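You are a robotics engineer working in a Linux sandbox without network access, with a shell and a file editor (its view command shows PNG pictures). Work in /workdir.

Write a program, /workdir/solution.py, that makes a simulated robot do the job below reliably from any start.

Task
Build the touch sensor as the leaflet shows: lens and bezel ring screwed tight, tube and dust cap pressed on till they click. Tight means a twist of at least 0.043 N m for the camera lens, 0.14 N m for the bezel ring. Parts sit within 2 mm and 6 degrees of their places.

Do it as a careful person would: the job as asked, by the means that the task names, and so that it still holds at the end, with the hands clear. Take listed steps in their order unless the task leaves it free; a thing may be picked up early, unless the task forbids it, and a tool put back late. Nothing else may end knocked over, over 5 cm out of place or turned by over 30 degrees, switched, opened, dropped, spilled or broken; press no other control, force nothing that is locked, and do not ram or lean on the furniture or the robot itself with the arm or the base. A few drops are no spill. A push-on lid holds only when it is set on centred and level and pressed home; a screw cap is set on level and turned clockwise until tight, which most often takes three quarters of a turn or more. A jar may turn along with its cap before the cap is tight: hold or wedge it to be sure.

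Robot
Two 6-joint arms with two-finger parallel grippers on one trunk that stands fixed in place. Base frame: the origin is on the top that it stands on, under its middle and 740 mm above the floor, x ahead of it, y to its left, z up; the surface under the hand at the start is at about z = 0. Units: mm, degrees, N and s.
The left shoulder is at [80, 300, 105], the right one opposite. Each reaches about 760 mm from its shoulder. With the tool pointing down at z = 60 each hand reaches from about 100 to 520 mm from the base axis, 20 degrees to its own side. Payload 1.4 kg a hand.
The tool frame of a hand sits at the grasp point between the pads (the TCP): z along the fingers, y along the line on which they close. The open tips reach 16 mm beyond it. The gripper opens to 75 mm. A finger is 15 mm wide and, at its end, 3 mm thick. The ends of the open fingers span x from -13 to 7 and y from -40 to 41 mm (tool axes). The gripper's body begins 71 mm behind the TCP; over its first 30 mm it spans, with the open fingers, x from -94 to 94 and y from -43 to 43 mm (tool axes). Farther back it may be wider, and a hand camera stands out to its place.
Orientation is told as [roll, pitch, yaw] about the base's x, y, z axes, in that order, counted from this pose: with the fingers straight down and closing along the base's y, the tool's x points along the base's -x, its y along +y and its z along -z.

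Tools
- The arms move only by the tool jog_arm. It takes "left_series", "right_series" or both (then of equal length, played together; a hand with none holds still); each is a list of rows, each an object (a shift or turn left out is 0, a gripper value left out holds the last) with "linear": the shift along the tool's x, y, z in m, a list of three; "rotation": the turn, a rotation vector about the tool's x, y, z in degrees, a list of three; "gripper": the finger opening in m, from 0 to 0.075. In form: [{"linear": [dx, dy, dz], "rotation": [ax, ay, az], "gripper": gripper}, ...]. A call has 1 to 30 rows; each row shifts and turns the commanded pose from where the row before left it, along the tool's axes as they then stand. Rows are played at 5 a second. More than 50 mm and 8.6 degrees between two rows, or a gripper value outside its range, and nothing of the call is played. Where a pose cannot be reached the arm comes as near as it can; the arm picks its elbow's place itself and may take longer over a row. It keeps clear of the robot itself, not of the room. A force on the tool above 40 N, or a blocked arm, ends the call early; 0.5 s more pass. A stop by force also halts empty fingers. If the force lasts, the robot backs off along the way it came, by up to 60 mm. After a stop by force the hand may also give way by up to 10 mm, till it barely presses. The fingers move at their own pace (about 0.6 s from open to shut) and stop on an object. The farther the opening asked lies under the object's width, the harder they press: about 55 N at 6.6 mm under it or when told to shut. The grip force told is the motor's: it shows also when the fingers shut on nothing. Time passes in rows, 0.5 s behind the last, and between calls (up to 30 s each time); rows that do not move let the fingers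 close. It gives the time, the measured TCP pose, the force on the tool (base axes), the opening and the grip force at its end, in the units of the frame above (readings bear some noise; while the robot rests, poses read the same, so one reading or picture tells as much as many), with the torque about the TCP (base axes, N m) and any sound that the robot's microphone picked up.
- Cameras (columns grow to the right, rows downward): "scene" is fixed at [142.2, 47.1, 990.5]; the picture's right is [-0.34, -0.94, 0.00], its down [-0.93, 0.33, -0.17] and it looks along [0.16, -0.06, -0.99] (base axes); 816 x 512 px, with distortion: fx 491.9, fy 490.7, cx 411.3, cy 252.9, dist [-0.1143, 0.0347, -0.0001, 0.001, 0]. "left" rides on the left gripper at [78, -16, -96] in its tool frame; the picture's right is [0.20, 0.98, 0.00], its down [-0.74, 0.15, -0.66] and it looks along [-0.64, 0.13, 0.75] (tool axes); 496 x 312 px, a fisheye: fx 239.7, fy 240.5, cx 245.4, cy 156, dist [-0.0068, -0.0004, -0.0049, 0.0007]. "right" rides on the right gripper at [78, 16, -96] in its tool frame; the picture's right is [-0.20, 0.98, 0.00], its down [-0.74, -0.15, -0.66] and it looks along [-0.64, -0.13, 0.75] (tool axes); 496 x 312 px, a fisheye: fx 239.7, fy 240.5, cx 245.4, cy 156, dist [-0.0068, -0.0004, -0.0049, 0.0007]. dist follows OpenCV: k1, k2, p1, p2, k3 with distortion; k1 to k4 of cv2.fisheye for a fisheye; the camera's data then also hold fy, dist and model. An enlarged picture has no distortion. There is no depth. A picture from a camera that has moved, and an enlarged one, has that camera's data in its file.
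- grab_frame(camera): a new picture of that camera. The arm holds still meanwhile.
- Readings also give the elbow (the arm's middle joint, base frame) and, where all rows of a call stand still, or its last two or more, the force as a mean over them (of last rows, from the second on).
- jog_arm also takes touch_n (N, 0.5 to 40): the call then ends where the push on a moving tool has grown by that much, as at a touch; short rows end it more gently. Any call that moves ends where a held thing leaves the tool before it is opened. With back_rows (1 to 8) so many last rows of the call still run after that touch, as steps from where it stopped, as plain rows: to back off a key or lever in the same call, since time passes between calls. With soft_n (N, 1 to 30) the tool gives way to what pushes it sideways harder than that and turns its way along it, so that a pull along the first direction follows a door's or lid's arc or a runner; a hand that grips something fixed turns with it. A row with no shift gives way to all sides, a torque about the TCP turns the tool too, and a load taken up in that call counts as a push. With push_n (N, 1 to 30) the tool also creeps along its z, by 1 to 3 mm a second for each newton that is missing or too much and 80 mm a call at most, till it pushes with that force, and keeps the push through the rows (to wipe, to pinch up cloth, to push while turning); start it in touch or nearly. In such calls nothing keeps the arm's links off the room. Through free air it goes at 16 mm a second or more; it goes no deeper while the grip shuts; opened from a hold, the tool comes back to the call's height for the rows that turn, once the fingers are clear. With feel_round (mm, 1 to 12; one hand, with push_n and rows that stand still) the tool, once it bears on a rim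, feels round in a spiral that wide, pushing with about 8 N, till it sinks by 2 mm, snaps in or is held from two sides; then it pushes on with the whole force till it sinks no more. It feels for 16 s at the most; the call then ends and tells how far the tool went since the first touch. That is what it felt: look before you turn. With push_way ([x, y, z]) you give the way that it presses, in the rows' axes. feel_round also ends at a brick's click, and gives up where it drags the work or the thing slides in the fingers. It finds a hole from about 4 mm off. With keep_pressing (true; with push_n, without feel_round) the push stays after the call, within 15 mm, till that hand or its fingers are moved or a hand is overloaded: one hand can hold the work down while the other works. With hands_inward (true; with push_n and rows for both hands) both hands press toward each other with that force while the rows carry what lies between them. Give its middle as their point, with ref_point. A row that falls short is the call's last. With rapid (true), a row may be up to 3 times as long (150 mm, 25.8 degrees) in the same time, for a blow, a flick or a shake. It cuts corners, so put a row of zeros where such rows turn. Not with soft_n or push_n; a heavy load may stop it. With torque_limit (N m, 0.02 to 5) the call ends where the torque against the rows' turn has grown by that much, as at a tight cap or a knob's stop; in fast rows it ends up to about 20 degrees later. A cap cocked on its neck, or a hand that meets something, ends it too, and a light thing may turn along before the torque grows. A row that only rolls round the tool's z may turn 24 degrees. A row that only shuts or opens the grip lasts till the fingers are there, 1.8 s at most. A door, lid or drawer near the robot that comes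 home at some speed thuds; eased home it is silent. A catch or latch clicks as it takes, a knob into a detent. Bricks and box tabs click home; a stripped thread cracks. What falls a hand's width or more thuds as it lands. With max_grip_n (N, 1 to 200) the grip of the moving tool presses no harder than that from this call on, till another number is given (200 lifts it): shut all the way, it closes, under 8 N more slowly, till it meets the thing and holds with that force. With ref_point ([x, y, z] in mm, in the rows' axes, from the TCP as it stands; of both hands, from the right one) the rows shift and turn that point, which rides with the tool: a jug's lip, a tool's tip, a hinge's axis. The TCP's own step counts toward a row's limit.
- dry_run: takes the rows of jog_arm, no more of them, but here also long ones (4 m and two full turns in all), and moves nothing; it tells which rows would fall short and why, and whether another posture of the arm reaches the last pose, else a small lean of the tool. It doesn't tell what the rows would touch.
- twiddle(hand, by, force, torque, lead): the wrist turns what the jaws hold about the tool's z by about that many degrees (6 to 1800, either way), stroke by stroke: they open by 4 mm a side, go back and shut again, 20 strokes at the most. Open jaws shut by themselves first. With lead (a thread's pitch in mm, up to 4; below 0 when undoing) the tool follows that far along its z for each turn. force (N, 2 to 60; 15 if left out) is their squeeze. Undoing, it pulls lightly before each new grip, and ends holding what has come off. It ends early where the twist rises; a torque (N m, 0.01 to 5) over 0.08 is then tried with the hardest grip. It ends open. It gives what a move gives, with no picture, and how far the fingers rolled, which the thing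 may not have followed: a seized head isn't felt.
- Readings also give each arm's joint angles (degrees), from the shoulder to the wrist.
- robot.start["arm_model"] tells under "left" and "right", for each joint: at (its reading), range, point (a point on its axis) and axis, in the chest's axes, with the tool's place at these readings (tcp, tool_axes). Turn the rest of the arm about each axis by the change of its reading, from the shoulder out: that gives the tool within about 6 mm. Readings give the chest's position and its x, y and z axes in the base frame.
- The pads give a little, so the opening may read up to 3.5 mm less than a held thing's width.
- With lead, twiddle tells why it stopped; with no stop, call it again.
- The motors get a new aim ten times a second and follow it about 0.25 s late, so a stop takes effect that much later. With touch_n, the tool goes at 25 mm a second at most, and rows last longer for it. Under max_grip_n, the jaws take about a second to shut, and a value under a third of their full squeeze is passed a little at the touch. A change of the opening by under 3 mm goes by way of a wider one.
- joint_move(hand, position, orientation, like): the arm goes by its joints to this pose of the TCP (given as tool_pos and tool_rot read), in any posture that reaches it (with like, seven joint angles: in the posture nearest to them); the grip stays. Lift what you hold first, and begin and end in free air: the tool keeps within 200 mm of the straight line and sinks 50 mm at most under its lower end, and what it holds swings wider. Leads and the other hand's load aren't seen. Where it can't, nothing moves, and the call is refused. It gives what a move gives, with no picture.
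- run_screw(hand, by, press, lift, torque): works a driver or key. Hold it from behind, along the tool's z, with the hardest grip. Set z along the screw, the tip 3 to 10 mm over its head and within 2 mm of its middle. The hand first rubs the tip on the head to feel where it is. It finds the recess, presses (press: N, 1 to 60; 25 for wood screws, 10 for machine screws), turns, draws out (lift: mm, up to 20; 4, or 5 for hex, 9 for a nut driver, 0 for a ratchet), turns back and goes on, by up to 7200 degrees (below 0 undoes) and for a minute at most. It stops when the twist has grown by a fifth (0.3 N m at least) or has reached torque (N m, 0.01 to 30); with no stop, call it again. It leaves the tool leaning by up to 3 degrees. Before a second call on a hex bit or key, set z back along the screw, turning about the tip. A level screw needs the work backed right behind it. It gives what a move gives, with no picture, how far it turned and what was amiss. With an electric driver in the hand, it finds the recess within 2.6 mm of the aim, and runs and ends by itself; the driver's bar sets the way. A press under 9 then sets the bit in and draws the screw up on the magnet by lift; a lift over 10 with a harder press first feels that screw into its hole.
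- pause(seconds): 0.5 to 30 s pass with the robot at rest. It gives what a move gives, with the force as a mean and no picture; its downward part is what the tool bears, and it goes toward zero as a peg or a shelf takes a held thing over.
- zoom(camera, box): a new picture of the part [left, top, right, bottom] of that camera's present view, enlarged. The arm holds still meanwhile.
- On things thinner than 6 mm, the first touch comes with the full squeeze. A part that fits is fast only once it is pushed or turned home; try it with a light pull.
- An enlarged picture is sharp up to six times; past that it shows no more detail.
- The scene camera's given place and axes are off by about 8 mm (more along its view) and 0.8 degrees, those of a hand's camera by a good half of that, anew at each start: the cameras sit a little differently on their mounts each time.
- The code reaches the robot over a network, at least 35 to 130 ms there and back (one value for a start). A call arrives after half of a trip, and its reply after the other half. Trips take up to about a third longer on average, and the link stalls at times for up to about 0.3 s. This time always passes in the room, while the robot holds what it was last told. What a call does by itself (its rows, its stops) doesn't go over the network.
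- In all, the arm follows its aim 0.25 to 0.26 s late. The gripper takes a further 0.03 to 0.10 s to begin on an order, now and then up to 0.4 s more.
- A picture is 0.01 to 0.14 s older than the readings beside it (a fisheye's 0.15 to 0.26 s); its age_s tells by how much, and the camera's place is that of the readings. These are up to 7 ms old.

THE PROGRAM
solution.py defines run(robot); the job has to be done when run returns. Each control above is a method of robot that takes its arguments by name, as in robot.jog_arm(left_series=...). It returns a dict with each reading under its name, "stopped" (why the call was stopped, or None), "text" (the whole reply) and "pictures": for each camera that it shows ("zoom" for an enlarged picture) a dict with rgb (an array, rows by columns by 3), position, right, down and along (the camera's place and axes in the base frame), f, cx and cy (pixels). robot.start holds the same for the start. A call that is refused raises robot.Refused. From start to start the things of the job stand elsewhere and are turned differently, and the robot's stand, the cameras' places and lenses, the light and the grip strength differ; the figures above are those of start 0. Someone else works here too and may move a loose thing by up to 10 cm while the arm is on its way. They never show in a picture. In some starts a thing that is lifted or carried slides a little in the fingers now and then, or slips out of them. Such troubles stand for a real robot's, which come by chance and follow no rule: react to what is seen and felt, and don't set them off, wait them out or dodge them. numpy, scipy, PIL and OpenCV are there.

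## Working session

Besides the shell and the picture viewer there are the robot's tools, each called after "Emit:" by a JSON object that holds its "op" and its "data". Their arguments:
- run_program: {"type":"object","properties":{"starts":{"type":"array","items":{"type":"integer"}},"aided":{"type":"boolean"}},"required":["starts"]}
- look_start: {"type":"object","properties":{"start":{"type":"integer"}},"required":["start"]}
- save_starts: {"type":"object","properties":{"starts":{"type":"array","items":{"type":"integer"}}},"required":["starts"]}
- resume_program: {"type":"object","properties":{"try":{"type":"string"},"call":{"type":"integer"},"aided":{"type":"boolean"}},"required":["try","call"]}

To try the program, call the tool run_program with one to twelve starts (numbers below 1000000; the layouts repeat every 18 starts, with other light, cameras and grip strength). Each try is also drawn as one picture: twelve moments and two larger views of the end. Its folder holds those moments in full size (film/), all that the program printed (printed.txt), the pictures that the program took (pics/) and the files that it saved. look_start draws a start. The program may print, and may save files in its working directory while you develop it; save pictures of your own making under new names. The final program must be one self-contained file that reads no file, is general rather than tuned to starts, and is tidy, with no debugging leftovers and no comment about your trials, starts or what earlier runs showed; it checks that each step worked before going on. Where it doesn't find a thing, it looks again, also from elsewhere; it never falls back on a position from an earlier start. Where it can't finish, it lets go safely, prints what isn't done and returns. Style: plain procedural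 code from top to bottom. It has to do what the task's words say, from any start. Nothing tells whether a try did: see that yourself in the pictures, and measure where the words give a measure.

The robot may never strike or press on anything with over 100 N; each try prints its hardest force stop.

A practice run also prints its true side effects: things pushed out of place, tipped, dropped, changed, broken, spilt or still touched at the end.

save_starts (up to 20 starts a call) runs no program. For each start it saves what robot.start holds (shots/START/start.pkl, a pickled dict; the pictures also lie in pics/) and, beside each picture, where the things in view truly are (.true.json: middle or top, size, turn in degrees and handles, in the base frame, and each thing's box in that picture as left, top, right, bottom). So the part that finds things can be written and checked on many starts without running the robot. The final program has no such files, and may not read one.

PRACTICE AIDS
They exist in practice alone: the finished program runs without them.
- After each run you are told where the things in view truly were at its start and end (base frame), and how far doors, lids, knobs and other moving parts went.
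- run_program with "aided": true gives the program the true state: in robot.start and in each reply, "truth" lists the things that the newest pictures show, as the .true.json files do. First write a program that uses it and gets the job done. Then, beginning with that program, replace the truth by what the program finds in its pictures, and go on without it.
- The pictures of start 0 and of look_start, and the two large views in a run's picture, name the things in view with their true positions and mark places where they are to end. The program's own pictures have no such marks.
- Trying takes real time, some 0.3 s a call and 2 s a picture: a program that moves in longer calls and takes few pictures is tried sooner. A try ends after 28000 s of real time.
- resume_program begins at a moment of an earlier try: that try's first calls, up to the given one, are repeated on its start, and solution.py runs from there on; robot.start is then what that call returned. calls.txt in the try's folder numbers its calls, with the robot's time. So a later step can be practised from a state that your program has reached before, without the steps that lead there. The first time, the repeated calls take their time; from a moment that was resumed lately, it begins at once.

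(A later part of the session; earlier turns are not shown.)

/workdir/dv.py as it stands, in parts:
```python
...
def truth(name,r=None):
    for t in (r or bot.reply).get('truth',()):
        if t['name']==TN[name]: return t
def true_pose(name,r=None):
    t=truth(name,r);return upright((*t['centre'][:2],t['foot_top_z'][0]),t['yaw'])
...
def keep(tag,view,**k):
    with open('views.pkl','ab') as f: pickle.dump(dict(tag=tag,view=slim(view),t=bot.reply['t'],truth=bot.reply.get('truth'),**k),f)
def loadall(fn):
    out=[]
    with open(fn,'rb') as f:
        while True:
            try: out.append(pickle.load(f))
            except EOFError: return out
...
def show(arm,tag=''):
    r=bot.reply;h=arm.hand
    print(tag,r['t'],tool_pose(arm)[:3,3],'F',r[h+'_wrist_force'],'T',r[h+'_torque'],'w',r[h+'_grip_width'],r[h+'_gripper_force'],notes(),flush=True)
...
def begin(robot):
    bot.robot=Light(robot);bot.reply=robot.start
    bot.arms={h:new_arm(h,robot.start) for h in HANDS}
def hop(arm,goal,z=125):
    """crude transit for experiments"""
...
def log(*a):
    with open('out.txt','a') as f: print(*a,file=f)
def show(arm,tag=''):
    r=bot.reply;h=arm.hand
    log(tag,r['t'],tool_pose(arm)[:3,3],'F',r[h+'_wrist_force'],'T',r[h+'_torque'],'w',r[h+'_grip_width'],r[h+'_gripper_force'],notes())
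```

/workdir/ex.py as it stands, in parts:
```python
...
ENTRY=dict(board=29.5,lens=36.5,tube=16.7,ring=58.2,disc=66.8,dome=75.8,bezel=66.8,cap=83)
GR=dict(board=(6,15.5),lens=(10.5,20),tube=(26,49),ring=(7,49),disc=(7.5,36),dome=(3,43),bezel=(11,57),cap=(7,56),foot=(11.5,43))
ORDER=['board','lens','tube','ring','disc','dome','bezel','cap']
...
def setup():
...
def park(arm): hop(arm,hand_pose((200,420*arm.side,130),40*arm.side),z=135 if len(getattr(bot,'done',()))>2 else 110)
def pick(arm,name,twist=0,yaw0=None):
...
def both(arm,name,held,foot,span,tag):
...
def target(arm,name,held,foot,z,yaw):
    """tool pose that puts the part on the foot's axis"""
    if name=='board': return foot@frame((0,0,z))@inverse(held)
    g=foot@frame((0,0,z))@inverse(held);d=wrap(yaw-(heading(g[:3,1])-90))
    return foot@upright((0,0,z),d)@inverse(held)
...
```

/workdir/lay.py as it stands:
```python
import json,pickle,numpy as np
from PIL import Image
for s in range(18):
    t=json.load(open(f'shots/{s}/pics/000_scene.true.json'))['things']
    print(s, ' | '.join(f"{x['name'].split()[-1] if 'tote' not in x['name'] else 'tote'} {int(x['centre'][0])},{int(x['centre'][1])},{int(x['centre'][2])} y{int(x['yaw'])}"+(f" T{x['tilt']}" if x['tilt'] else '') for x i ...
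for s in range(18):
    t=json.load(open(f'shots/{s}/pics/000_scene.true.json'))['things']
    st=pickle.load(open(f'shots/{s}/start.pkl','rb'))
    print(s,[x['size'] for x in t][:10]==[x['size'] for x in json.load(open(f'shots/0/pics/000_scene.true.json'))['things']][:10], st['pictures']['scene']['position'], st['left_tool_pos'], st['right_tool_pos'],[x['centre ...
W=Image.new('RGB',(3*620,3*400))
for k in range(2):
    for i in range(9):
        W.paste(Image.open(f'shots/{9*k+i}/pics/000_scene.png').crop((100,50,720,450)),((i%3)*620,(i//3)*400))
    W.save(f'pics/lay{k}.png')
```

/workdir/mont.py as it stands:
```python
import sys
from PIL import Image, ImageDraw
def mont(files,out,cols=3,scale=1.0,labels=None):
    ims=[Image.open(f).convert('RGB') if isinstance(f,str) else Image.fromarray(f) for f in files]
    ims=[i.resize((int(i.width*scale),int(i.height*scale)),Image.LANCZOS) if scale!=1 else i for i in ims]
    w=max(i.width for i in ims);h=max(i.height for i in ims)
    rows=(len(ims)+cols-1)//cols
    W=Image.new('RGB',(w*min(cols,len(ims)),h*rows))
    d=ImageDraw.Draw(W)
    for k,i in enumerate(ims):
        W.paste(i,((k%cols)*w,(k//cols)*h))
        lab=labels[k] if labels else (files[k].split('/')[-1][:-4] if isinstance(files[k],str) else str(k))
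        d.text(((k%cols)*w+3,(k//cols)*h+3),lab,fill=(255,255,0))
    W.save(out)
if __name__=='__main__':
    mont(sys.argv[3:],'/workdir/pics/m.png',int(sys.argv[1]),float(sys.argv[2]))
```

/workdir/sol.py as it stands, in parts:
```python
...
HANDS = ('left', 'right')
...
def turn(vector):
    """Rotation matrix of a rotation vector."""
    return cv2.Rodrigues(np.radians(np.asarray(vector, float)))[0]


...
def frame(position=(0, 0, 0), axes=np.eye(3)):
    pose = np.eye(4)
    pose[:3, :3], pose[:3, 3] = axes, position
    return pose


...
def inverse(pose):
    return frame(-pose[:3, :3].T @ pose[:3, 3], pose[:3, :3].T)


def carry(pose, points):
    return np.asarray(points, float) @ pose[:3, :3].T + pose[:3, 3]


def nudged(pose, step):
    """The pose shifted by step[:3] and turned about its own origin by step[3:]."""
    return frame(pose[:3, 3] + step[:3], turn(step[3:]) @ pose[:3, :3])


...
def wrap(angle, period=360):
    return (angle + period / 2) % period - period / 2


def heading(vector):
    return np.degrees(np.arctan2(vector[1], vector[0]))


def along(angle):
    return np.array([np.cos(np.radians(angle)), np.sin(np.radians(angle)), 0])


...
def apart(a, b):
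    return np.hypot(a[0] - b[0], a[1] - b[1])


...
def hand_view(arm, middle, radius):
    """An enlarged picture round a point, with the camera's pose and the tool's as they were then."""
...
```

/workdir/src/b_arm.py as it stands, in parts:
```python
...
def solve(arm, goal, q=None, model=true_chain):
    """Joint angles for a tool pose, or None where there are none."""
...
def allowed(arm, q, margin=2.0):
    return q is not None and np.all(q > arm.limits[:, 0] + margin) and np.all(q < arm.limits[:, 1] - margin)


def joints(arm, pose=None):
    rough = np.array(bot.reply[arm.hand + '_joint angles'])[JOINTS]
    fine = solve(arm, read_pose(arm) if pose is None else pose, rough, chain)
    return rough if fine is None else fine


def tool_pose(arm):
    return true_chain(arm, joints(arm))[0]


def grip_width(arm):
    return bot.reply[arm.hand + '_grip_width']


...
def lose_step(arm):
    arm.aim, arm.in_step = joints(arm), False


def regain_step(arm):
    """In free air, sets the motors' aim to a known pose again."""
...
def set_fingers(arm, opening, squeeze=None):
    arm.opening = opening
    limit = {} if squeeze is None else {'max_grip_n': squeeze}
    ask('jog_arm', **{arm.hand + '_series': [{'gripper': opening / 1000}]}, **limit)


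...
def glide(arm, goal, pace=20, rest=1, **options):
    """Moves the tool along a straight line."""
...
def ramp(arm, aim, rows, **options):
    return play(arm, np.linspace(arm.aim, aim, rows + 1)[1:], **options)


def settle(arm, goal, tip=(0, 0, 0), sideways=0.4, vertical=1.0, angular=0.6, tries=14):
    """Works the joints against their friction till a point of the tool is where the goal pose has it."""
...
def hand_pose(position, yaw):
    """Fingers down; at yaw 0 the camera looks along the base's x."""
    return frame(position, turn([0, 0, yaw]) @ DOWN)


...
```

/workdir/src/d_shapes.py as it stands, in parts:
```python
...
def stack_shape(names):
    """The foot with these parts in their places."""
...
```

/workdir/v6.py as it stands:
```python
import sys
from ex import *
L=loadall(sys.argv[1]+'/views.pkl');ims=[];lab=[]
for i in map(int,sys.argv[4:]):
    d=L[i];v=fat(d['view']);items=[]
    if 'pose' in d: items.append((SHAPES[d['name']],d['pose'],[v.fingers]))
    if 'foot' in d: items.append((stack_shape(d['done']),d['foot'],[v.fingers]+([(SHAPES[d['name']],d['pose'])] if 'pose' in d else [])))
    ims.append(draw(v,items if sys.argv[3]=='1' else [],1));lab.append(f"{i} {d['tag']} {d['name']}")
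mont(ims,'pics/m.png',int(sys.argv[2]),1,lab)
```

```bash
cd /workdir; python3 - <<'E'
from dv import *
for f in ['009_start6','009_start8','009_start12','010_start4','010_start1','010_start12']:
    L=loadall(f'runs/{f}/log.pkl');hold={};print('==',f,len(L))
    for i,x in enumerate(L):
        if len(x)<3: continue
        r=x[2]
        if 't' not in r or 'left_grip_width' not in r: continue
        for h in HANDS:
            now=r[h+'_gripper_force']>20 and r[h+'_grip_width']>3
            if now and h not in hold: hold[h]=(r['t'],r[h+'_grip_width'],np.array(r[h+'_tool_pos']),0.)
            if now: hold[h]=(*hold[h][:2],np.array(r[h+'_tool_pos']),hold[h][3]+np.linalg.norm(hold[h][2]-r[h+'_tool_pos']))
            if not now and h in hold:
                a=hold.pop(h);print(h[0],'w',a[1],'t',a[0],'dur',round(r['t']-a[0],1),'path',round(a[3]),end='; ')
                if r.get('stopped'): 
                    print('\n   STOP',r['stopped'][:70],'from',a[2],'to',r[h+'_tool_pos'],r[h+'_tool_rot'],[l for l in r['text'].split('\n') if 'heard' in l])
    print()
E
```

```text
== 009_start6 266
l w 15.3 t 120.3 dur 37.3 path 403; l w 17.9 t 175.0 dur 42.2 path 576; l w 34.5 t 236.9 dur 36.2 path 163; 
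   STOP stopped in row 21 (left hand): the held thing left the tool; the comma from [266.1  83.6 138.1] to [332.5, 129.7, 48.2] [-1.9, -2.2, -31.6] []
l w 48.0 t 296.7 dur 37.4 path 273; r w 56.3 t 362.3 dur 32.5 path 310; r w 54.9 t 415.3 dur 30.9 path 467; 
== 009_start8 184
l w 47.0 t 118.8 dur 41.4 path 492; r w 41.6 t 179.6 dur 40.6 path 324; 
   STOP stopped in row 30 (right hand): the held thing left the tool; the comm from [262.6 -82.7 135.2] to [293.3, -347.2, 40.6] [1.2, 0.8, -12.6] []
r w 54.9 t 241.8 dur 40.7 path 478; r w 41.6 t 306.3 dur 7.1 path 75; 
== 009_start12 267
l w 47.9 t 114.7 dur 39.3 path 360; l w 18.1 t 166.0 dur 38.4 path 335; l w 48.4 t 222.0 dur 36.1 path 212; r w 41.6 t 285.2 dur 39.3 path 387; r w 14.9 t 345.6 dur 45.1 path 429; r w 33.9 t 408.8 dur 40.2 path 413; 
== 010_start4 376
l w 41.6 t 115.0 dur 9.1 path 44; l w 15.4 t 147.5 dur 40.1 path 416; l w 18.1 t 208.6 dur 50.8 path 194; 
   STOP the grip shut on nothing from [143.5  95.   58.5] to [140.2, 84.2, 56.4] [1.5, 4.2, 12.9] []
l w 48.1 t 286.9 dur 60.6 path 344; l w 47.8 t 364.1 dur 4.4 path 26; 
   STOP stopped in row 9 (left hand): the held thing left the tool; the comman from [216.4 209.5  50.9] to [203.1, 164.5, 104.9] [-3.3, 1.7, -44.1] []
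l w 34.5 t 437.0 dur 30.7 path 238; 
== 010_start1 90
r w 41.6 t 110.4 dur 8.8 path 38; r w 41.4 t 151.5 dur 8.8 path 37; 
== 010_start12 90
l w 41.6 t 113.1 dur 9.0 path 40; l w 41.2 t 153.9 dur 8.9 path 37; 
```

```bash
cd /workdir; python3 lay.py | cut -c1-330; python3 mont.py 2 0.95 shots/5/pics/*scene.png shots/7/pics/*scene.png shots/11/pics/*scene.png shots/16/pics/*scene.png
```

```text
0 foot 358,-3,15 y-7 | board 309,174,8 y-80 | ring 304,269,7 y170 | disc 236,30,7 y119 | dome 285,-178,11 y111 | lens 112,124,10 y-34 | tube 372,90,24 y102 | ring 463,-118,17 y176 | cap 256,-365,11 y76 | holder 255,205,6 y-90 | leaflet 634,-14,133 y-85
1 foot 164,-70,15 y-134 | board 303,352,8 y-121 | ring 309,225,7 y-128 | disc 306,-8,7 y-71 | dome 250,-306,11 y85 | lens 305,415,10 y-16 | tube 278,120,24 y-171 | ring 393,95,17 y-177 | cap 313,-110,11 y97 | holder 205,255,6 y-90 | leaflet 571,17,133 y-85
2 foot 279,-73,15 y133 | board 355,224,8 y32 | ring 80,119,7 y-59 | disc 332,125,7 y-43 | dome 242,-243,11 y-15 | lens 271,155,10 y154 | tube 152,-138,24 y105 | ring 197,68,17 y-1 | cap 231,-431,11 y1 | holder 205,155,6 y-90 | leaflet 522,-32,133 y-91
3 foot 297,-57,15 y21 | board 425,-80,8 y150 | ring 135,193,7 y51 | disc 392,-200,7 y100 | dome 416,5,11 y56 | lens 309,305,10 y172 | tube 169,10,24 y52 | ring 368,111,17 y-21 | cap 148,-188,11 y41 | holder 255,205,6 y-90 | leaflet 588,17,133 y-87
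4 foot 137,86,15 y-1 | board 370,286,8 y-138 | ring 216,207,7 y-104 | disc 136,-52,7 y-54 | dome 252,-281,11 y-136 | lens 221,124,10 y94 | tube 322,194,24 y30 | ring 281,-37,17 y-134 | cap 338,-188,11 y141 | holder 255,305,6 y-90 | leaflet 612,88,133 y-86
5 foot 423,-143,15 y-8 | board 201,247,8 y125 | ring 419,41,7 y89 | disc 314,-307,7 y48 | dome 129,-6,11 y-73 | lens 287,23,10 y87 | tube 221,120,24 y71 | ring 94,-110,17 y99 | cap 297,-172,11 y-8 | holder 255,205,6 y-90 | leaflet 654,-36,133 y-92
6 foot 228,28,15 y104 | board 268,204,8 y98 | ring 159,183,7 y59 | disc 327,133,7 y-17 | dome 433,-25,11 y-92 | lens 377,291,10 y-94 | tube 340,48,24 y-104 | ring 299,-164,17 y-103 | cap 287,-261,11 y-16 | holder 255,305,6 y-90 | leaflet 601,39,133 y-95
7 foot 228,92,15 y178 | board 208,-312,8 y-152 | ring 235,-179,7 y-20 | disc 328,16,7 y-91 | dome 65,164,11 y-4 | lens 94,95,10 y-33 | tube 8,-99,24 y69 | ring -39,198,17 y-19 | cap 284,196,11 y-131 | holder 145,-105,6 y90
8 foot 159,16,15 y-4 | board 213,-154,8 y-108 | ring 354,266,7 y75 | disc 269,-91,7 y32 | dome 287,-346,11 y-78 | lens 294,34,10 y-107 | tube 145,239,24 y-74 | ring 373,11,17 y100 | cap 332,-254,11 y-173 | holder 255,205,6 y-90 | leaflet 593,-12,133 y-99
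9 foot 297,49,15 y74 | board 138,195,8 y-19 | ring 342,179,7 y-158 | disc 189,-228,7 y-132 | dome 194,-146,11 y141 | lens 198,115,10 y10 | tube 409,-7,24 y-62 | ring 338,-196,17 y157 | cap 328,-100,11 y-163 | holder 255,205,6 y-90 | leaflet 619,-30,133 y-92
10 foot 209,67,15 y-171 | board 436,-53,8 y-37 | ring 346,412,7 y71 | disc 290,245,7 y112 | dome 149,-66,11 y-82 | lens 315,156,10 y40 | tube 382,66,24 y-150 | ring 198,-172,17 y-163 | cap 282,-51,11 y-55 | holder 255,305,6 y-90 | leaflet 587,42,133 y-95
11 foot 428,105,15 y125 | board 152,147,8 y162 | ring 392,316,7 y146 | disc 176,69,7 y21 | dome 196,-85,11 y89 | lens 252,486,10 y60 | tube 260,155,24 y92 | ring 431,-136,17 y-69 | cap 220,-204,11 y66 | holder 255,305,6 y-90 | leaflet 611,52,133 y-89
12 foot 124,81,15 y42 | board 419,-112,8 y166 | ring 380,112,7 y-52 | disc 342,-208,7 y57 | dome 252,-220,11 y-44 | lens 309,179,10 y31 | tube 252,70,24 y-166 | ring 150,-57,17 y121 | cap 267,-30,11 y166 | holder 255,205,6 y-90 | leaflet 589,-73,133 y-83
13 foot 379,-6,15 y-36 | board 330,162,8 y-107 | ring 117,128,7 y119 | disc 254,-279,7 y69 | dome 255,-32,11 y12 | lens 172,-192,10 y108 | tube 400,155,24 y85 | ring 379,-175,17 y-48 | cap 368,-285,11 y-48 | holder 255,105,6 y-90 | leaflet 594,-27,133 y-95
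14 foot 420,18,15 y-176 | board 319,11,8 y-111 | ring 272,356,7 y22 | disc 132,-97,7 y148 | dome 297,-147,11 y-124 | lens 261,25,10 y115 | tube 171,52,24 y-113 | ring 204,-304,17 y104 | cap 319,-66,11 y-86 | holder 255,205,6 y-90 | leaflet 633,7,133 y-95
15 foot 306,-64,15 y-100 | board 164,-125,8 y-96 | ring 443,-13,7 y-179 | disc 356,77,7 y51 | dome 309,-194,11 y100 | lens 228,251,10 y106 | tube 126,25,24 y72 | ring 409,-194,17 y-43 | cap 203,-248,11 y72 | holder 255,105,6 y-90 | leaflet 651,-93,133 y-93
16 foot 268,55,15 y12 | board 131,354,8 y26 | ring 382,351,7 y50 | disc 158,112,7 y-51 | dome 156,-36,11 y86 | lens 188,329,10 y-112 | tube 293,215,24 y67 | ring 230,-74,17 y176 | cap 187,-194,11 y137 | holder 255,305,6 y-90 | leaflet 563,128,133 y-94
17 foot 236,-153,15 y-80 | ring 170,224,7 y-169 | disc 282,-307,7 y-57 | dome 158,-425,11 y-168 | lens 160,-2,10 y-153 | tube 23,-154,24 y-162 | ring 289,-457,17 y50 | cap 361,-73,11 y42 | leaflet 592,-233,133 y-89 | holder 205,55,6 y-90
0 True [142.2  47.1 990.5] [398.2, 294.1, 120.1] [398.3, -295.1, 125.1] [[560.0, 460.0, 38.0], [560.0, -460.0, 38.0]]
1 False [ -28.4 -134.9 1006.9] [397.3, 294.2, 122.1] [395.5, -294.4, 126.5] [[510.0, -410.0, 38.0], [510.0, 510.0, 38.0]]
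2 False [-158.   371.3  915.2] [398.2, 293.5, 116.9] [397.1, -294.4, 125.0] [[510.0, 410.0, 38.0], [510.0, -510.0, 38.0]]
3 True [ 115.  -115.5  981.1] [397.6, 293.9, 117.9] [397.6, -293.7, 125.2] [[560.0, 460.0, 38.0], [560.0, -460.0, 38.0]]
4 True [-124.1  -46.6  954.6] [397.5, 293.8, 117.3] [398.0, -293.6, 125.4] [[560.0, -360.0, 38.0], [560.0, 560.0, 38.0]]
5 True [ 134.6  -28.5 1010.6] [397.4, 293.9, 117.7] [397.7, -294.0, 125.2] [[560.0, 460.0, 38.0], [560.0, -460.0, 38.0]]
6 True [-40.  -50.3 966.6] [397.4, 294.0, 116.8] [398.6, -294.6, 124.3] [[560.0, -360.0, 38.0], [560.0, 560.0, 38.0]]
7 True [ 390.7 -106.5 1046.3] [396.9, 293.8, 117.9] [397.5, -294.5, 125.6] []
8 True [-106.5   90.9 1000.3] [397.6, 294.0, 117.2] [397.4, -293.6, 125.5] [[560.0, 460.0, 38.0], [560.0, -460.0, 38.0]]
9 True [  54.3 -113.5  953.1] [397.2, 293.7, 111.9] [397.8, -293.5, 124.3] [[560.0, 460.0, 38.0], [560.0, -460.0, 38.0]]
10 True [  89.3   84.3 1037.7] [397.7, 293.1, 116.9] [397.6, -294.2, 124.8] [[560.0, -360.0, 38.0], [560.0, 560.0, 38.0]]
11 True [ -68.7   62.4 1369.9] [396.5, 294.5, 122.6] [397.9, -294.7, 124.5] [[560.0, -360.0, 38.0], [560.0, 560.0, 38.0]]
12 True [  41.    17.9 1026.1] [397.2, 293.9, 117.2] [398.1, -293.7, 124.6] [[560.0, 460.0, 38.0], [560.0, -460.0, 38.0]]
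13 False [  2.6 236.6 976.6] [398.5, 294.7, 116.6] [398.1, -294.3, 124.3] [[560.0, 360.0, 38.0], [560.0, -560.0, 38.0]]
14 True [  21.8 -129.9 1001. ] [396.8, 294.7, 118.1] [397.9, -294.4, 125.0] [[560.0, 460.0, 38.0], [560.0, -460.0, 38.0]]
15 False [-116.8   13.6 1349.4] [397.1, 294.8, 121.2] [396.8, -294.2, 126.5] [[560.0, 360.0, 38.0], [560.0, -560.0, 38.0]]
16 True [-157.5 -498.8  735.8] [397.5, 293.6, 116.6] [397.6, -294.0, 124.7] [[560.0, -360.0, 38.0], [560.0, 560.0, 38.0]]
17 False [-140.1 -487.6 1360.1] [397.8, 294.0, 118.5] [398.1, -295.1, 125.1] [[510.0, 310.0, 38.0], [510.0, -610.0, 38.0]]
```

View /workdir/pics/m.png

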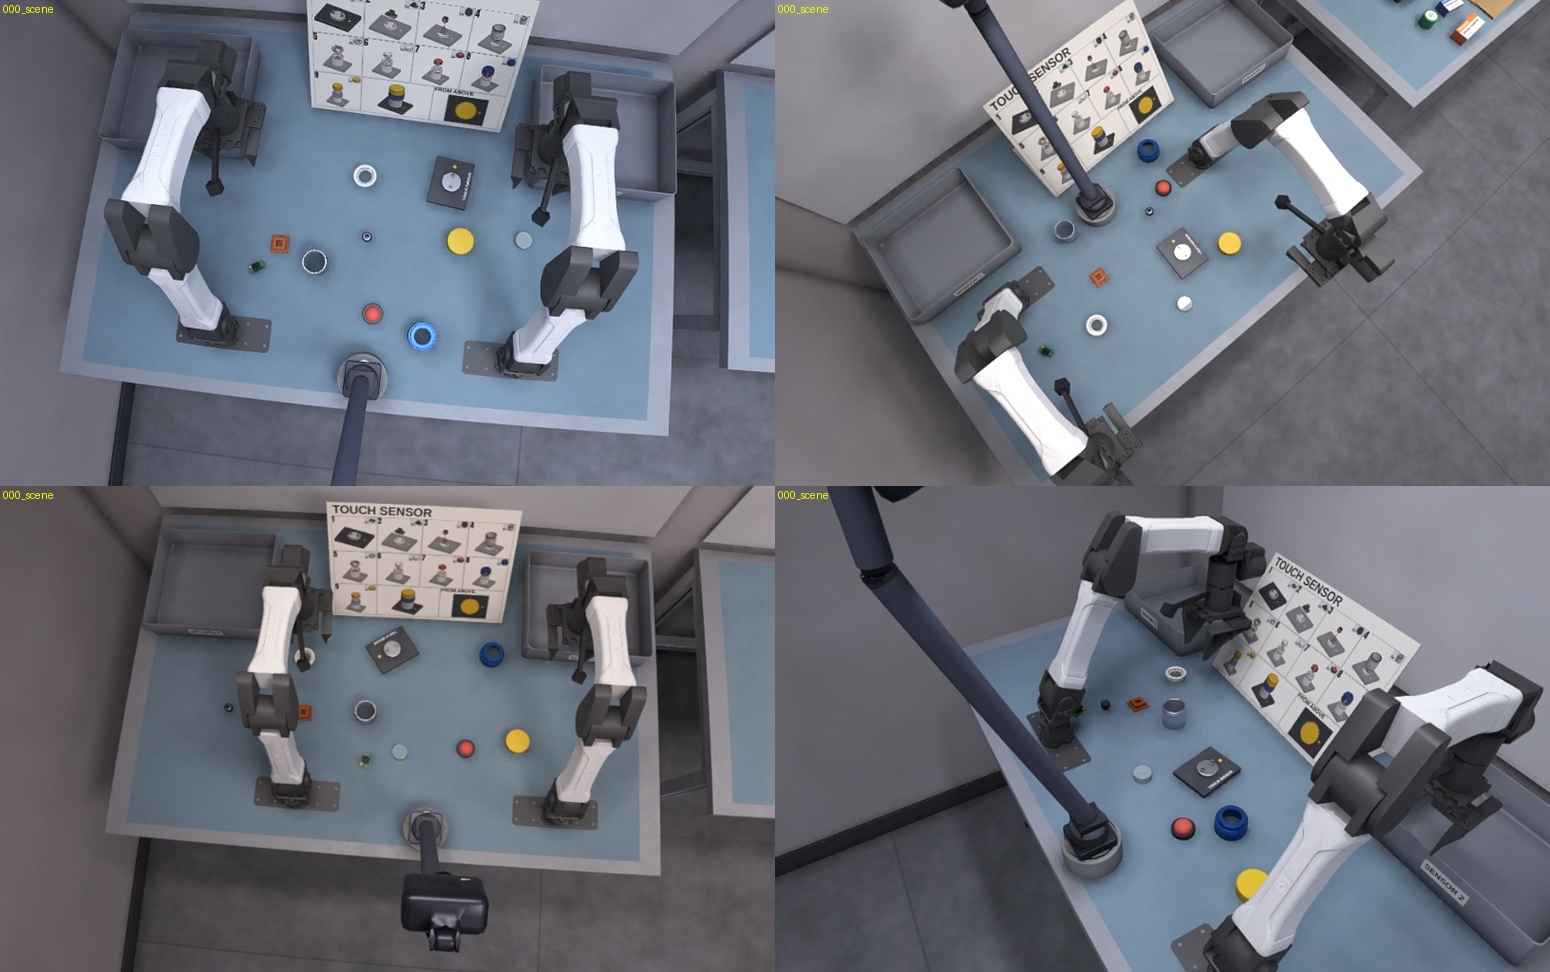

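```bash
cd /workdir
cat > ex2.py <<'E'
from ex import *
import ex
SEAT.update(board=22-1.8,lens=30-1.8,tube=10.2,ring=55-1.8,disc=63.5-1.8,dome=71.5-1.8,bezel=51-1.8,cap=75-1.8)
ENTRY.update(board=28.2,lens=36.2,tube=16.4,ring=58.2,disc=67.2,dome=75.5,bezel=67.2,cap=83)
class Lost(Exception): pass
def chk(arm):
    if grip_width(arm)<8: raise Lost()
def toff(name):
    t=truth(name);f=truth('foot')
    if not t or not f: return None
    return turn([0,0,-f['yaw']])@np.r_[(np.array(t['centre'])-f['centre'])[:2],0]+(0,0,t['centre'][2]-HEIGHT[name]/2),t['yaw'],t['tilt'],f['centre'][:2],f['yaw']
def side(arm,tag):
    """far low views by this arm"""
    c=true_pose('foot')[:3,3];d=apart(c,arm.base);az=heading(c-arm.base)
    for da in (0,):
        a=az-45*arm.side*(-1 if d<330 else 0);p=arm.base+max(200,d-190)*along(a);p[2]=105
        y=heading(c-p);g=hand_pose(p,y);g=frame(p,turn(-22*along(y+90))@g[:3,:3])
        if not allowed(arm,solve(arm,g)): log('side unreachable');continue
        hop(arm,g,z=130);ask('pause',seconds=1)
        f=true_pose('foot');top=max([30]+[SEAT[n]+HEIGHT[n] for n in bot.done])
        v=hand_view(arm,carry(f,(0,0,top*.45)),95)
        f,ag=fit([v],stack_shape(bot.done),f,35,25,3,[v.fingers],yaws=(-3,3));log('side',ag)
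        v=hand_view(arm,carry(f,(0,0,top*.4)),68);keep('side2',v,name=tag,foot=f,hand=arm.hand,done=list(bot.done))
        v=hand_view(arm,carry(f,(0,0,max(20,top-20))),36);keep('side1',v,name=tag,foot=f,hand=arm.hand,done=list(bot.done))
def place(arm,name,held,twist=0):
    foot=true_pose('foot');top=max([HEIGHT['foot']]+[SEAT[n]+HEIGHT[n] for n in bot.done]);yaw=heading(foot[:3,3]-arm.base)+twist
    g=target(arm,name,held,foot,top+18,yaw)
    hop(arm,g,z=max(105,g[2,3]));chk(arm)
    if apart(true_pose('foot')[:3,3],foot[:3,3])>5: log('foot moved');return place(arm,name,held,twist)
    held,foot=both(arm,name,held,foot,26,'high')
    tip=held[:3,3]
    for z in {'tube':(53,38),'bezel':(90,)}.get(name,()):
        g=target(arm,name,held,foot,z,yaw);glide(arm,g,pace=8);settle(arm,g,tip,.8,2,1);chk(arm)
        held,foot=both(arm,name,held,foot,4,'mid')
    rel=lambda:(inverse(foot)@tool_pose(arm)@held)[:3,3]
    glide(arm,target(arm,name,held,foot,ENTRY[name]+7,yaw),pace=8);chk(arm)
    held,foot=both(arm,name,held,foot,4,'low');log('  truth',toff(name))
    for attempt in range(3):
        off=np.zeros(3)
        if attempt: 
            glide(arm,nudged(tool_pose(arm),np.array([0,0,7.,0,0,0])),pace=4);regain_step(arm);held,foot=both(arm,name,held,foot,4,'again')
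            off=rel()-toff(name)[0];log('off',off)
        g=target(arm,name,held,foot@frame(off),ENTRY[name]+3,yaw);ok=settle(arm,g,held[:3,3]);chk(arm)
        held,foot=both(arm,name,held,foot,2,'set');log('settled',ok,'truth',toff(name))
        r=ask('jog_arm',**{arm.hand+'_series':[STILL]*3},push_n=8 if name not in('tube','cap') else 25,feel_round=4);lose_step(arm);show(arm,'felt');log('  rel',rel(),'truth',toff(name));chk(arm)
        held,foot=both(arm,name,held,foot,3,'in')
        if toff(name)[0][2]<ENTRY[name]+1.8-1.5 or (name=='lens' and np.hypot(*toff(name)[0][:2])<1.2): break
    if name in('lens','bezel'):
        for k in range(4):
            r=ask('twiddle',hand=arm.hand,by=360 if k else 180,lead=1 if name=='lens' else 2,**(dict(torque=.06) if name=='lens' else dict(torque=.2,force=25)));show(arm,'twiddle');log(toff(name),rel())
            if 'twist' in (r['stopped'] or '') and k>0 or 'nothing' in (r['stopped'] or ''): break
        lose_step(arm)
    else:
        ramp(arm,joints(arm)+SAG,2)
    set_fingers(arm,min(75,GR[name][1]+14))
    g=tool_pose(arm);glide(arm,nudged(g,np.array([0,0,HEIGHT[name]-GR[name][0]+10,0,0,0])),pace=10)
    set_fingers(arm,75);regain_step(arm)
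    bot.done.append(name);top=SEAT[name]+HEIGHT[name]
    for tw in (0,-60,60):
        if tw: hop(arm,hand_pose((*foot[:2,3],top+30),yaw+tw),z=top+30)
        v=hand_view(arm,carry(foot,(0,0,top*.45)),78);keep('after2',v,name=name,foot=foot,hand=arm.hand,done=list(bot.done))
        v=hand_view(arm,carry(foot,(0,0,top-10)),40);keep('after1',v,name=name,foot=foot,hand=arm.hand,done=list(bot.done))
    log('DONE',name,toff(name),truth(name)['foot_top_z'])
E
cat > solution.py <<'E'
import sys; sys.path.insert(0,'/workdir')
from ex2 import *
def run(robot):
    begin(robot);bot.done=[];setup()
    for a in bot.arms.values(): side(a,'foot');park(a)
    for name in ORDER:
      for attempt in range(3):
        ask('grab_frame',camera='scene')
        if truth(name)['tilt']>10: log('TUMBLED',truth(name));return
        c=true_pose(name)[:3,3];f=true_pose('foot')
        arms=sorted(bot.arms.values(),key=lambda a:max(apart(c,a.base),apart(f[:3,3],a.base))+500*(apart(c,a.base)<175));arm=arms[0];yaw=None
        try:
            if name=='board':
                by=heading(true_pose(name)[:3,0]);yaw=min((by,by+180),key=lambda y:abs(wrap(y-heading(c-arm.base))))
                need=wrap(heading(f[:3,0])+yaw-by-heading(f[:3,3]-arm.base));log('board twist',need)
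                if abs(need)>100:
                    d=np.sign(need)*(abs(need)-70)
                    a=min(bot.arms.values(),key=lambda a:apart(f[:3,3],a.base));pick(a,'foot',d/2);g=tool_pose(a)
                    glide(a,nudged(g,np.array([0,0,10,0,0,-d])));glide(a,nudged(g,np.array([0,0,-14,0,0,-d])),pace=5);set_fingers(a,70);park(a)
            log('=====',name,arm.hand)
            held=pick(arm,name,0,yaw);chk(arm);place(arm,name,held)
        except Lost:
            log('LOST',name,tool_pose(arm)[:3,3]);set_fingers(arm,75);park(arm);ask('grab_frame',camera='scene');log(truth(name));continue
        park(arm);other=bot.arms['left' if arm.hand=='right' else 'right'];side(other,name);park(other)
        break
E
```

```text
(no output)
```

Emit:
{"op": "run_program", "data": {"starts": [4,12,1,24], "aided": true}}

```text
start 4: the program crashed; ended at 1063 s after 513 calls; force stops 0; side effects: sensor bezel is still touched; picture: runs/011_start4/film.png
truly, at the start (base frame, mm): sensor foot middle [137.0, 86.0, 15.0], turned -1.0 degrees; camera board middle [370.0, 286.0, 8.0], turned -138.0 degrees; light ring middle [216.0, 207.0, 7.0], turned -104.0 degrees; acrylic disc middle [136.0, -52.0, 7.0], turned -54.0 degrees; gel dome middle [252.0, -281.0, 11.0], turned -136.0 degrees; camera lens middle [221.0, 124.0, 10.0], turned 94.0 degrees; sensor tube middle [322.0, 194.0, 24.0], turned 30.0 degrees; bezel ring middle [281.0, -37.0, 17.0], turned -134.0 degrees; dust cap middle [338.0, -188.0, 11.0], turned 141.0 degrees; lens holder middle [255.0, 305.0, 6.0], turned -90.0 degrees; second sensor tote middle [560.0, -360.0, 38.0], turned -90.0 degrees; leaflet middle [612.0, 88.0, 133.0], turned -86.0 degrees; first sensor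 tote middle [560.0, 560.0, 38.0], turned -90.0 degrees
truly, at the end (base frame, mm): sensor foot middle [138.0, 88.0, 15.0], turned 39.0 degrees; camera board middle [178.0, 24.0, 9.0], turned 48.0 degrees; light ring middle [138.0, 87.0, 62.0], turned -146.0 degrees; gel dome middle [138.0, 87.0, 83.0], turned -61.0 degrees; camera lens middle [142.0, 23.0, 10.0], turned -55.0 degrees; sensor tube middle [138.0, 88.0, 36.0], turned -14.0 degrees; bezel ring middle [144.0, 83.0, 129.0], turned -105.0 degrees; dust cap middle [338.0, -188.0, 11.0], turned 141.0 degrees; lens holder middle [255.0, 305.0, 6.0], turned -90.0 degrees; first sensor tote middle [560.0, 560.0, 38.0], turned -90.0 degrees
Traceback (most recent call last):
  File "solution.py", line 21, in run
    held=pick(arm,name,0,yaw);chk(arm);place(arm,name,held)
                                       ~~~~~^^^^^^^^^^^^^^^
  File "/workdir/ex2.py", line 33, in place
    g=target(arm,name,held,foot,z,yaw);glide(arm,g,pace=8);settle(arm,g,tip,.8,2,1);chk(arm)
                                       ~~~~~^^^^^^^^^^^^^^
  File "/workdir/sol.py", line 273, in glide
    raise Trouble('a pose is out of reach')
sol.Trouble: a pose is out of reach

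start 12: the program ran to its end; ended at 1330 s after 619 calls; force stops 0; side effects: none; picture: runs/011_start12/film.png
truly, at the start (base frame, mm): sensor foot middle [124.0, 81.0, 15.0], turned 42.0 degrees; camera board middle [419.0, -112.0, 8.0], turned 166.0 degrees; light ring middle [380.0, 112.0, 7.0], turned -52.0 degrees; acrylic disc middle [342.0, -208.0, 7.0], turned 57.0 degrees; gel dome middle [252.0, -220.0, 11.0], turned -44.0 degrees; camera lens middle [309.0, 179.0, 10.0], turned 31.0 degrees; sensor tube middle [252.0, 70.0, 24.0], turned -166.0 degrees; bezel ring middle [150.0, -57.0, 17.0], turned 121.0 degrees; dust cap middle [267.0, -30.0, 11.0], turned 166.0 degrees; lens holder middle [255.0, 205.0, 6.0], turned -90.0 degrees; first sensor tote middle [560.0, 460.0, 38.0], turned -90.0 degrees; second sensor tote middle [560.0, -460.0, 38.0], turned -90.0 degrees; leaflet middle [589.0, -73.0, 133.0], turned -83.0 degrees
truly, at the end (base frame, mm): sensor foot middle [119.0, 72.0, 15.0], turned -44.0 degrees; light ring middle [119.0, 72.0, 62.0], turned -110.0 degrees; camera lens middle [119.0, 72.0, 41.0], turned -2.0 degrees; sensor tube middle [119.0, 72.0, 36.0], turned 155.0 degrees; bezel ring middle [119.0, 72.0, 70.0], turned 128.0 degrees; dust cap middle [119.0, 72.0, 89.0], turned -166.0 degrees; lens holder middle [255.0, 205.0, 6.0], turned -90.0 degrees; first sensor tote middle [560.0, 460.0, 38.0], turned -90.0 degrees; second sensor tote middle [560.0, -460.0, 38.0], turned -90.0 degrees

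start 1: the program crashed; ended at 984 s after 570 calls; force stops 0; side effects: sensor bezel is still touched; picture: runs/011_start1/film.png
truly, at the start (base frame, mm): sensor foot middle [164.0, -70.0, 15.0], turned -134.0 degrees; camera board middle [303.0, 352.0, 8.0], turned -121.0 degrees; light ring middle [309.0, 225.0, 7.0], turned -128.0 degrees; acrylic disc middle [306.0, -8.0, 7.0], turned -71.0 degrees; gel dome middle [250.0, -306.0, 11.0], turned 85.0 degrees; camera lens middle [305.0, 415.0, 10.0], turned -16.0 degrees; sensor tube middle [278.0, 120.0, 24.0], turned -171.0 degrees; bezel ring middle [393.0, 95.0, 17.0], turned -177.0 degrees; dust cap middle [313.0, -110.0, 11.0], turned 97.0 degrees; second sensor tote middle [510.0, -410.0, 38.0], turned -90.0 degrees; lens holder middle [205.0, 255.0, 6.0], turned -90.0 degrees; first sensor tote middle [510.0, 510.0, 38.0], turned -90.0 degrees; leaflet middle [571.0, 17.0, 133.0], turned -85.0 degrees
truly, at the end (base frame, mm): sensor foot middle [167.0, -71.0, 15.0], turned 176.0 degrees; camera board middle [167.0, -71.0, 30.0], turned 176.0 degrees; light ring middle [167.0, -71.0, 62.0], turned 178.0 degrees; acrylic disc middle [167.0, -72.0, 71.0], turned -51.0 degrees; gel dome middle [166.0, -72.0, 83.0], turned 152.0 degrees; camera lens middle [167.0, -71.0, 44.0], turned -155.0 degrees; sensor tube middle [167.0, -71.0, 36.0], turned 155.0 degrees; bezel ring middle [160.0, -81.0, 129.0], turned 141.0 degrees; dust cap middle [313.0, -110.0, 11.0], turned 97.0 degrees; second sensor tote middle [510.0, -410.0, 38.0], turned -90.0 degrees; lens holder middle [205.0, 255.0, 6.0], turned -90.0 degrees; leaflet middle [571.0, 17.0, 133.0], turned -85.0 degrees
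Traceback (most recent call last):
  File "solution.py", line 21, in run
    held=pick(arm,name,0,yaw);chk(arm);place(arm,name,held)
                                       ~~~~~^^^^^^^^^^^^^^^
  File "/workdir/ex2.py", line 33, in place
    g=target(arm,name,held,foot,z,yaw);glide(arm,g,pace=8);settle(arm,g,tip,.8,2,1);chk(arm)
                                       ~~~~~^^^^^^^^^^^^^^
  File "/workdir/sol.py", line 273, in glide
    raise Trouble('a pose is out of reach')
sol.Trouble: a pose is out of reach

start 24: the program crashed; ended at 477 s after 310 calls; force stops 0; side effects: none; picture: runs/011_start24/film.png
truly, at the start (base frame, mm): sensor foot middle [228.0, 28.0, 15.0], turned 104.0 degrees; camera board middle [268.0, 204.0, 8.0], turned 98.0 degrees; light ring middle [159.0, 183.0, 7.0], turned 59.0 degrees; acrylic disc middle [327.0, 133.0, 7.0], turned -17.0 degrees; gel dome middle [433.0, -25.0, 11.0], turned -92.0 degrees; camera lens middle [377.0, 291.0, 10.0], turned -94.0 degrees; sensor tube middle [340.0, 48.0, 24.0], turned -104.0 degrees; bezel ring middle [299.0, -164.0, 17.0], turned -103.0 degrees; dust cap middle [287.0, -261.0, 11.0], turned -16.0 degrees; lens holder middle [255.0, 305.0, 6.0], turned -90.0 degrees; second sensor tote middle [560.0, -360.0, 38.0], turned -90.0 degrees; leaflet middle [601.0, 39.0, 133.0], turned -95.0 degrees; first sensor tote middle [560.0, 560.0, 38.0], turned -90.0 degrees
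truly, at the end (base frame, mm): sensor foot middle [233.0, -49.0, 15.0], turned 103.0 degrees; camera board middle [268.0, 204.0, 8.0], turned 98.0 degrees; light ring middle [159.0, 183.0, 7.0], turned 59.0 degrees; acrylic disc middle [327.0, 133.0, 7.0], turned -17.0 degrees; gel dome middle [433.0, -25.0, 11.0], turned -92.0 degrees; camera lens middle [377.0, 291.0, 10.0], turned -94.0 degrees; sensor tube middle [230.0, -68.0, 40.0], turned -146.0 degrees; bezel ring middle [299.0, -164.0, 17.0], turned -103.0 degrees; dust cap middle [287.0, -261.0, 11.0], turned -16.0 degrees; lens holder middle [255.0, 305.0, 6.0], turned -90.0 degrees; first sensor tote middle [561.0, 561.0, 38.0], turned -90.0 degrees; leaflet middle [601.0, 39.0, 133.0], turned -95.0 degrees
Traceback (most recent call last):
  File "solution.py", line 21, in run
    held=pick(arm,name,0,yaw);chk(arm);place(arm,name,held)
  File "/workdir/ex.py", line 39, in pick
    glide(arm,goal(HEIGHT[name]+8),rest=2)
    ~~~~~^^^^^^^^^^^^^^^^^^^^^^^^^^^^^^^^^
  File "/workdir/sol.py", line 273, in glide
    raise Trouble('a pose is out of reach')
sol.Trouble: a pose is out of reach
```

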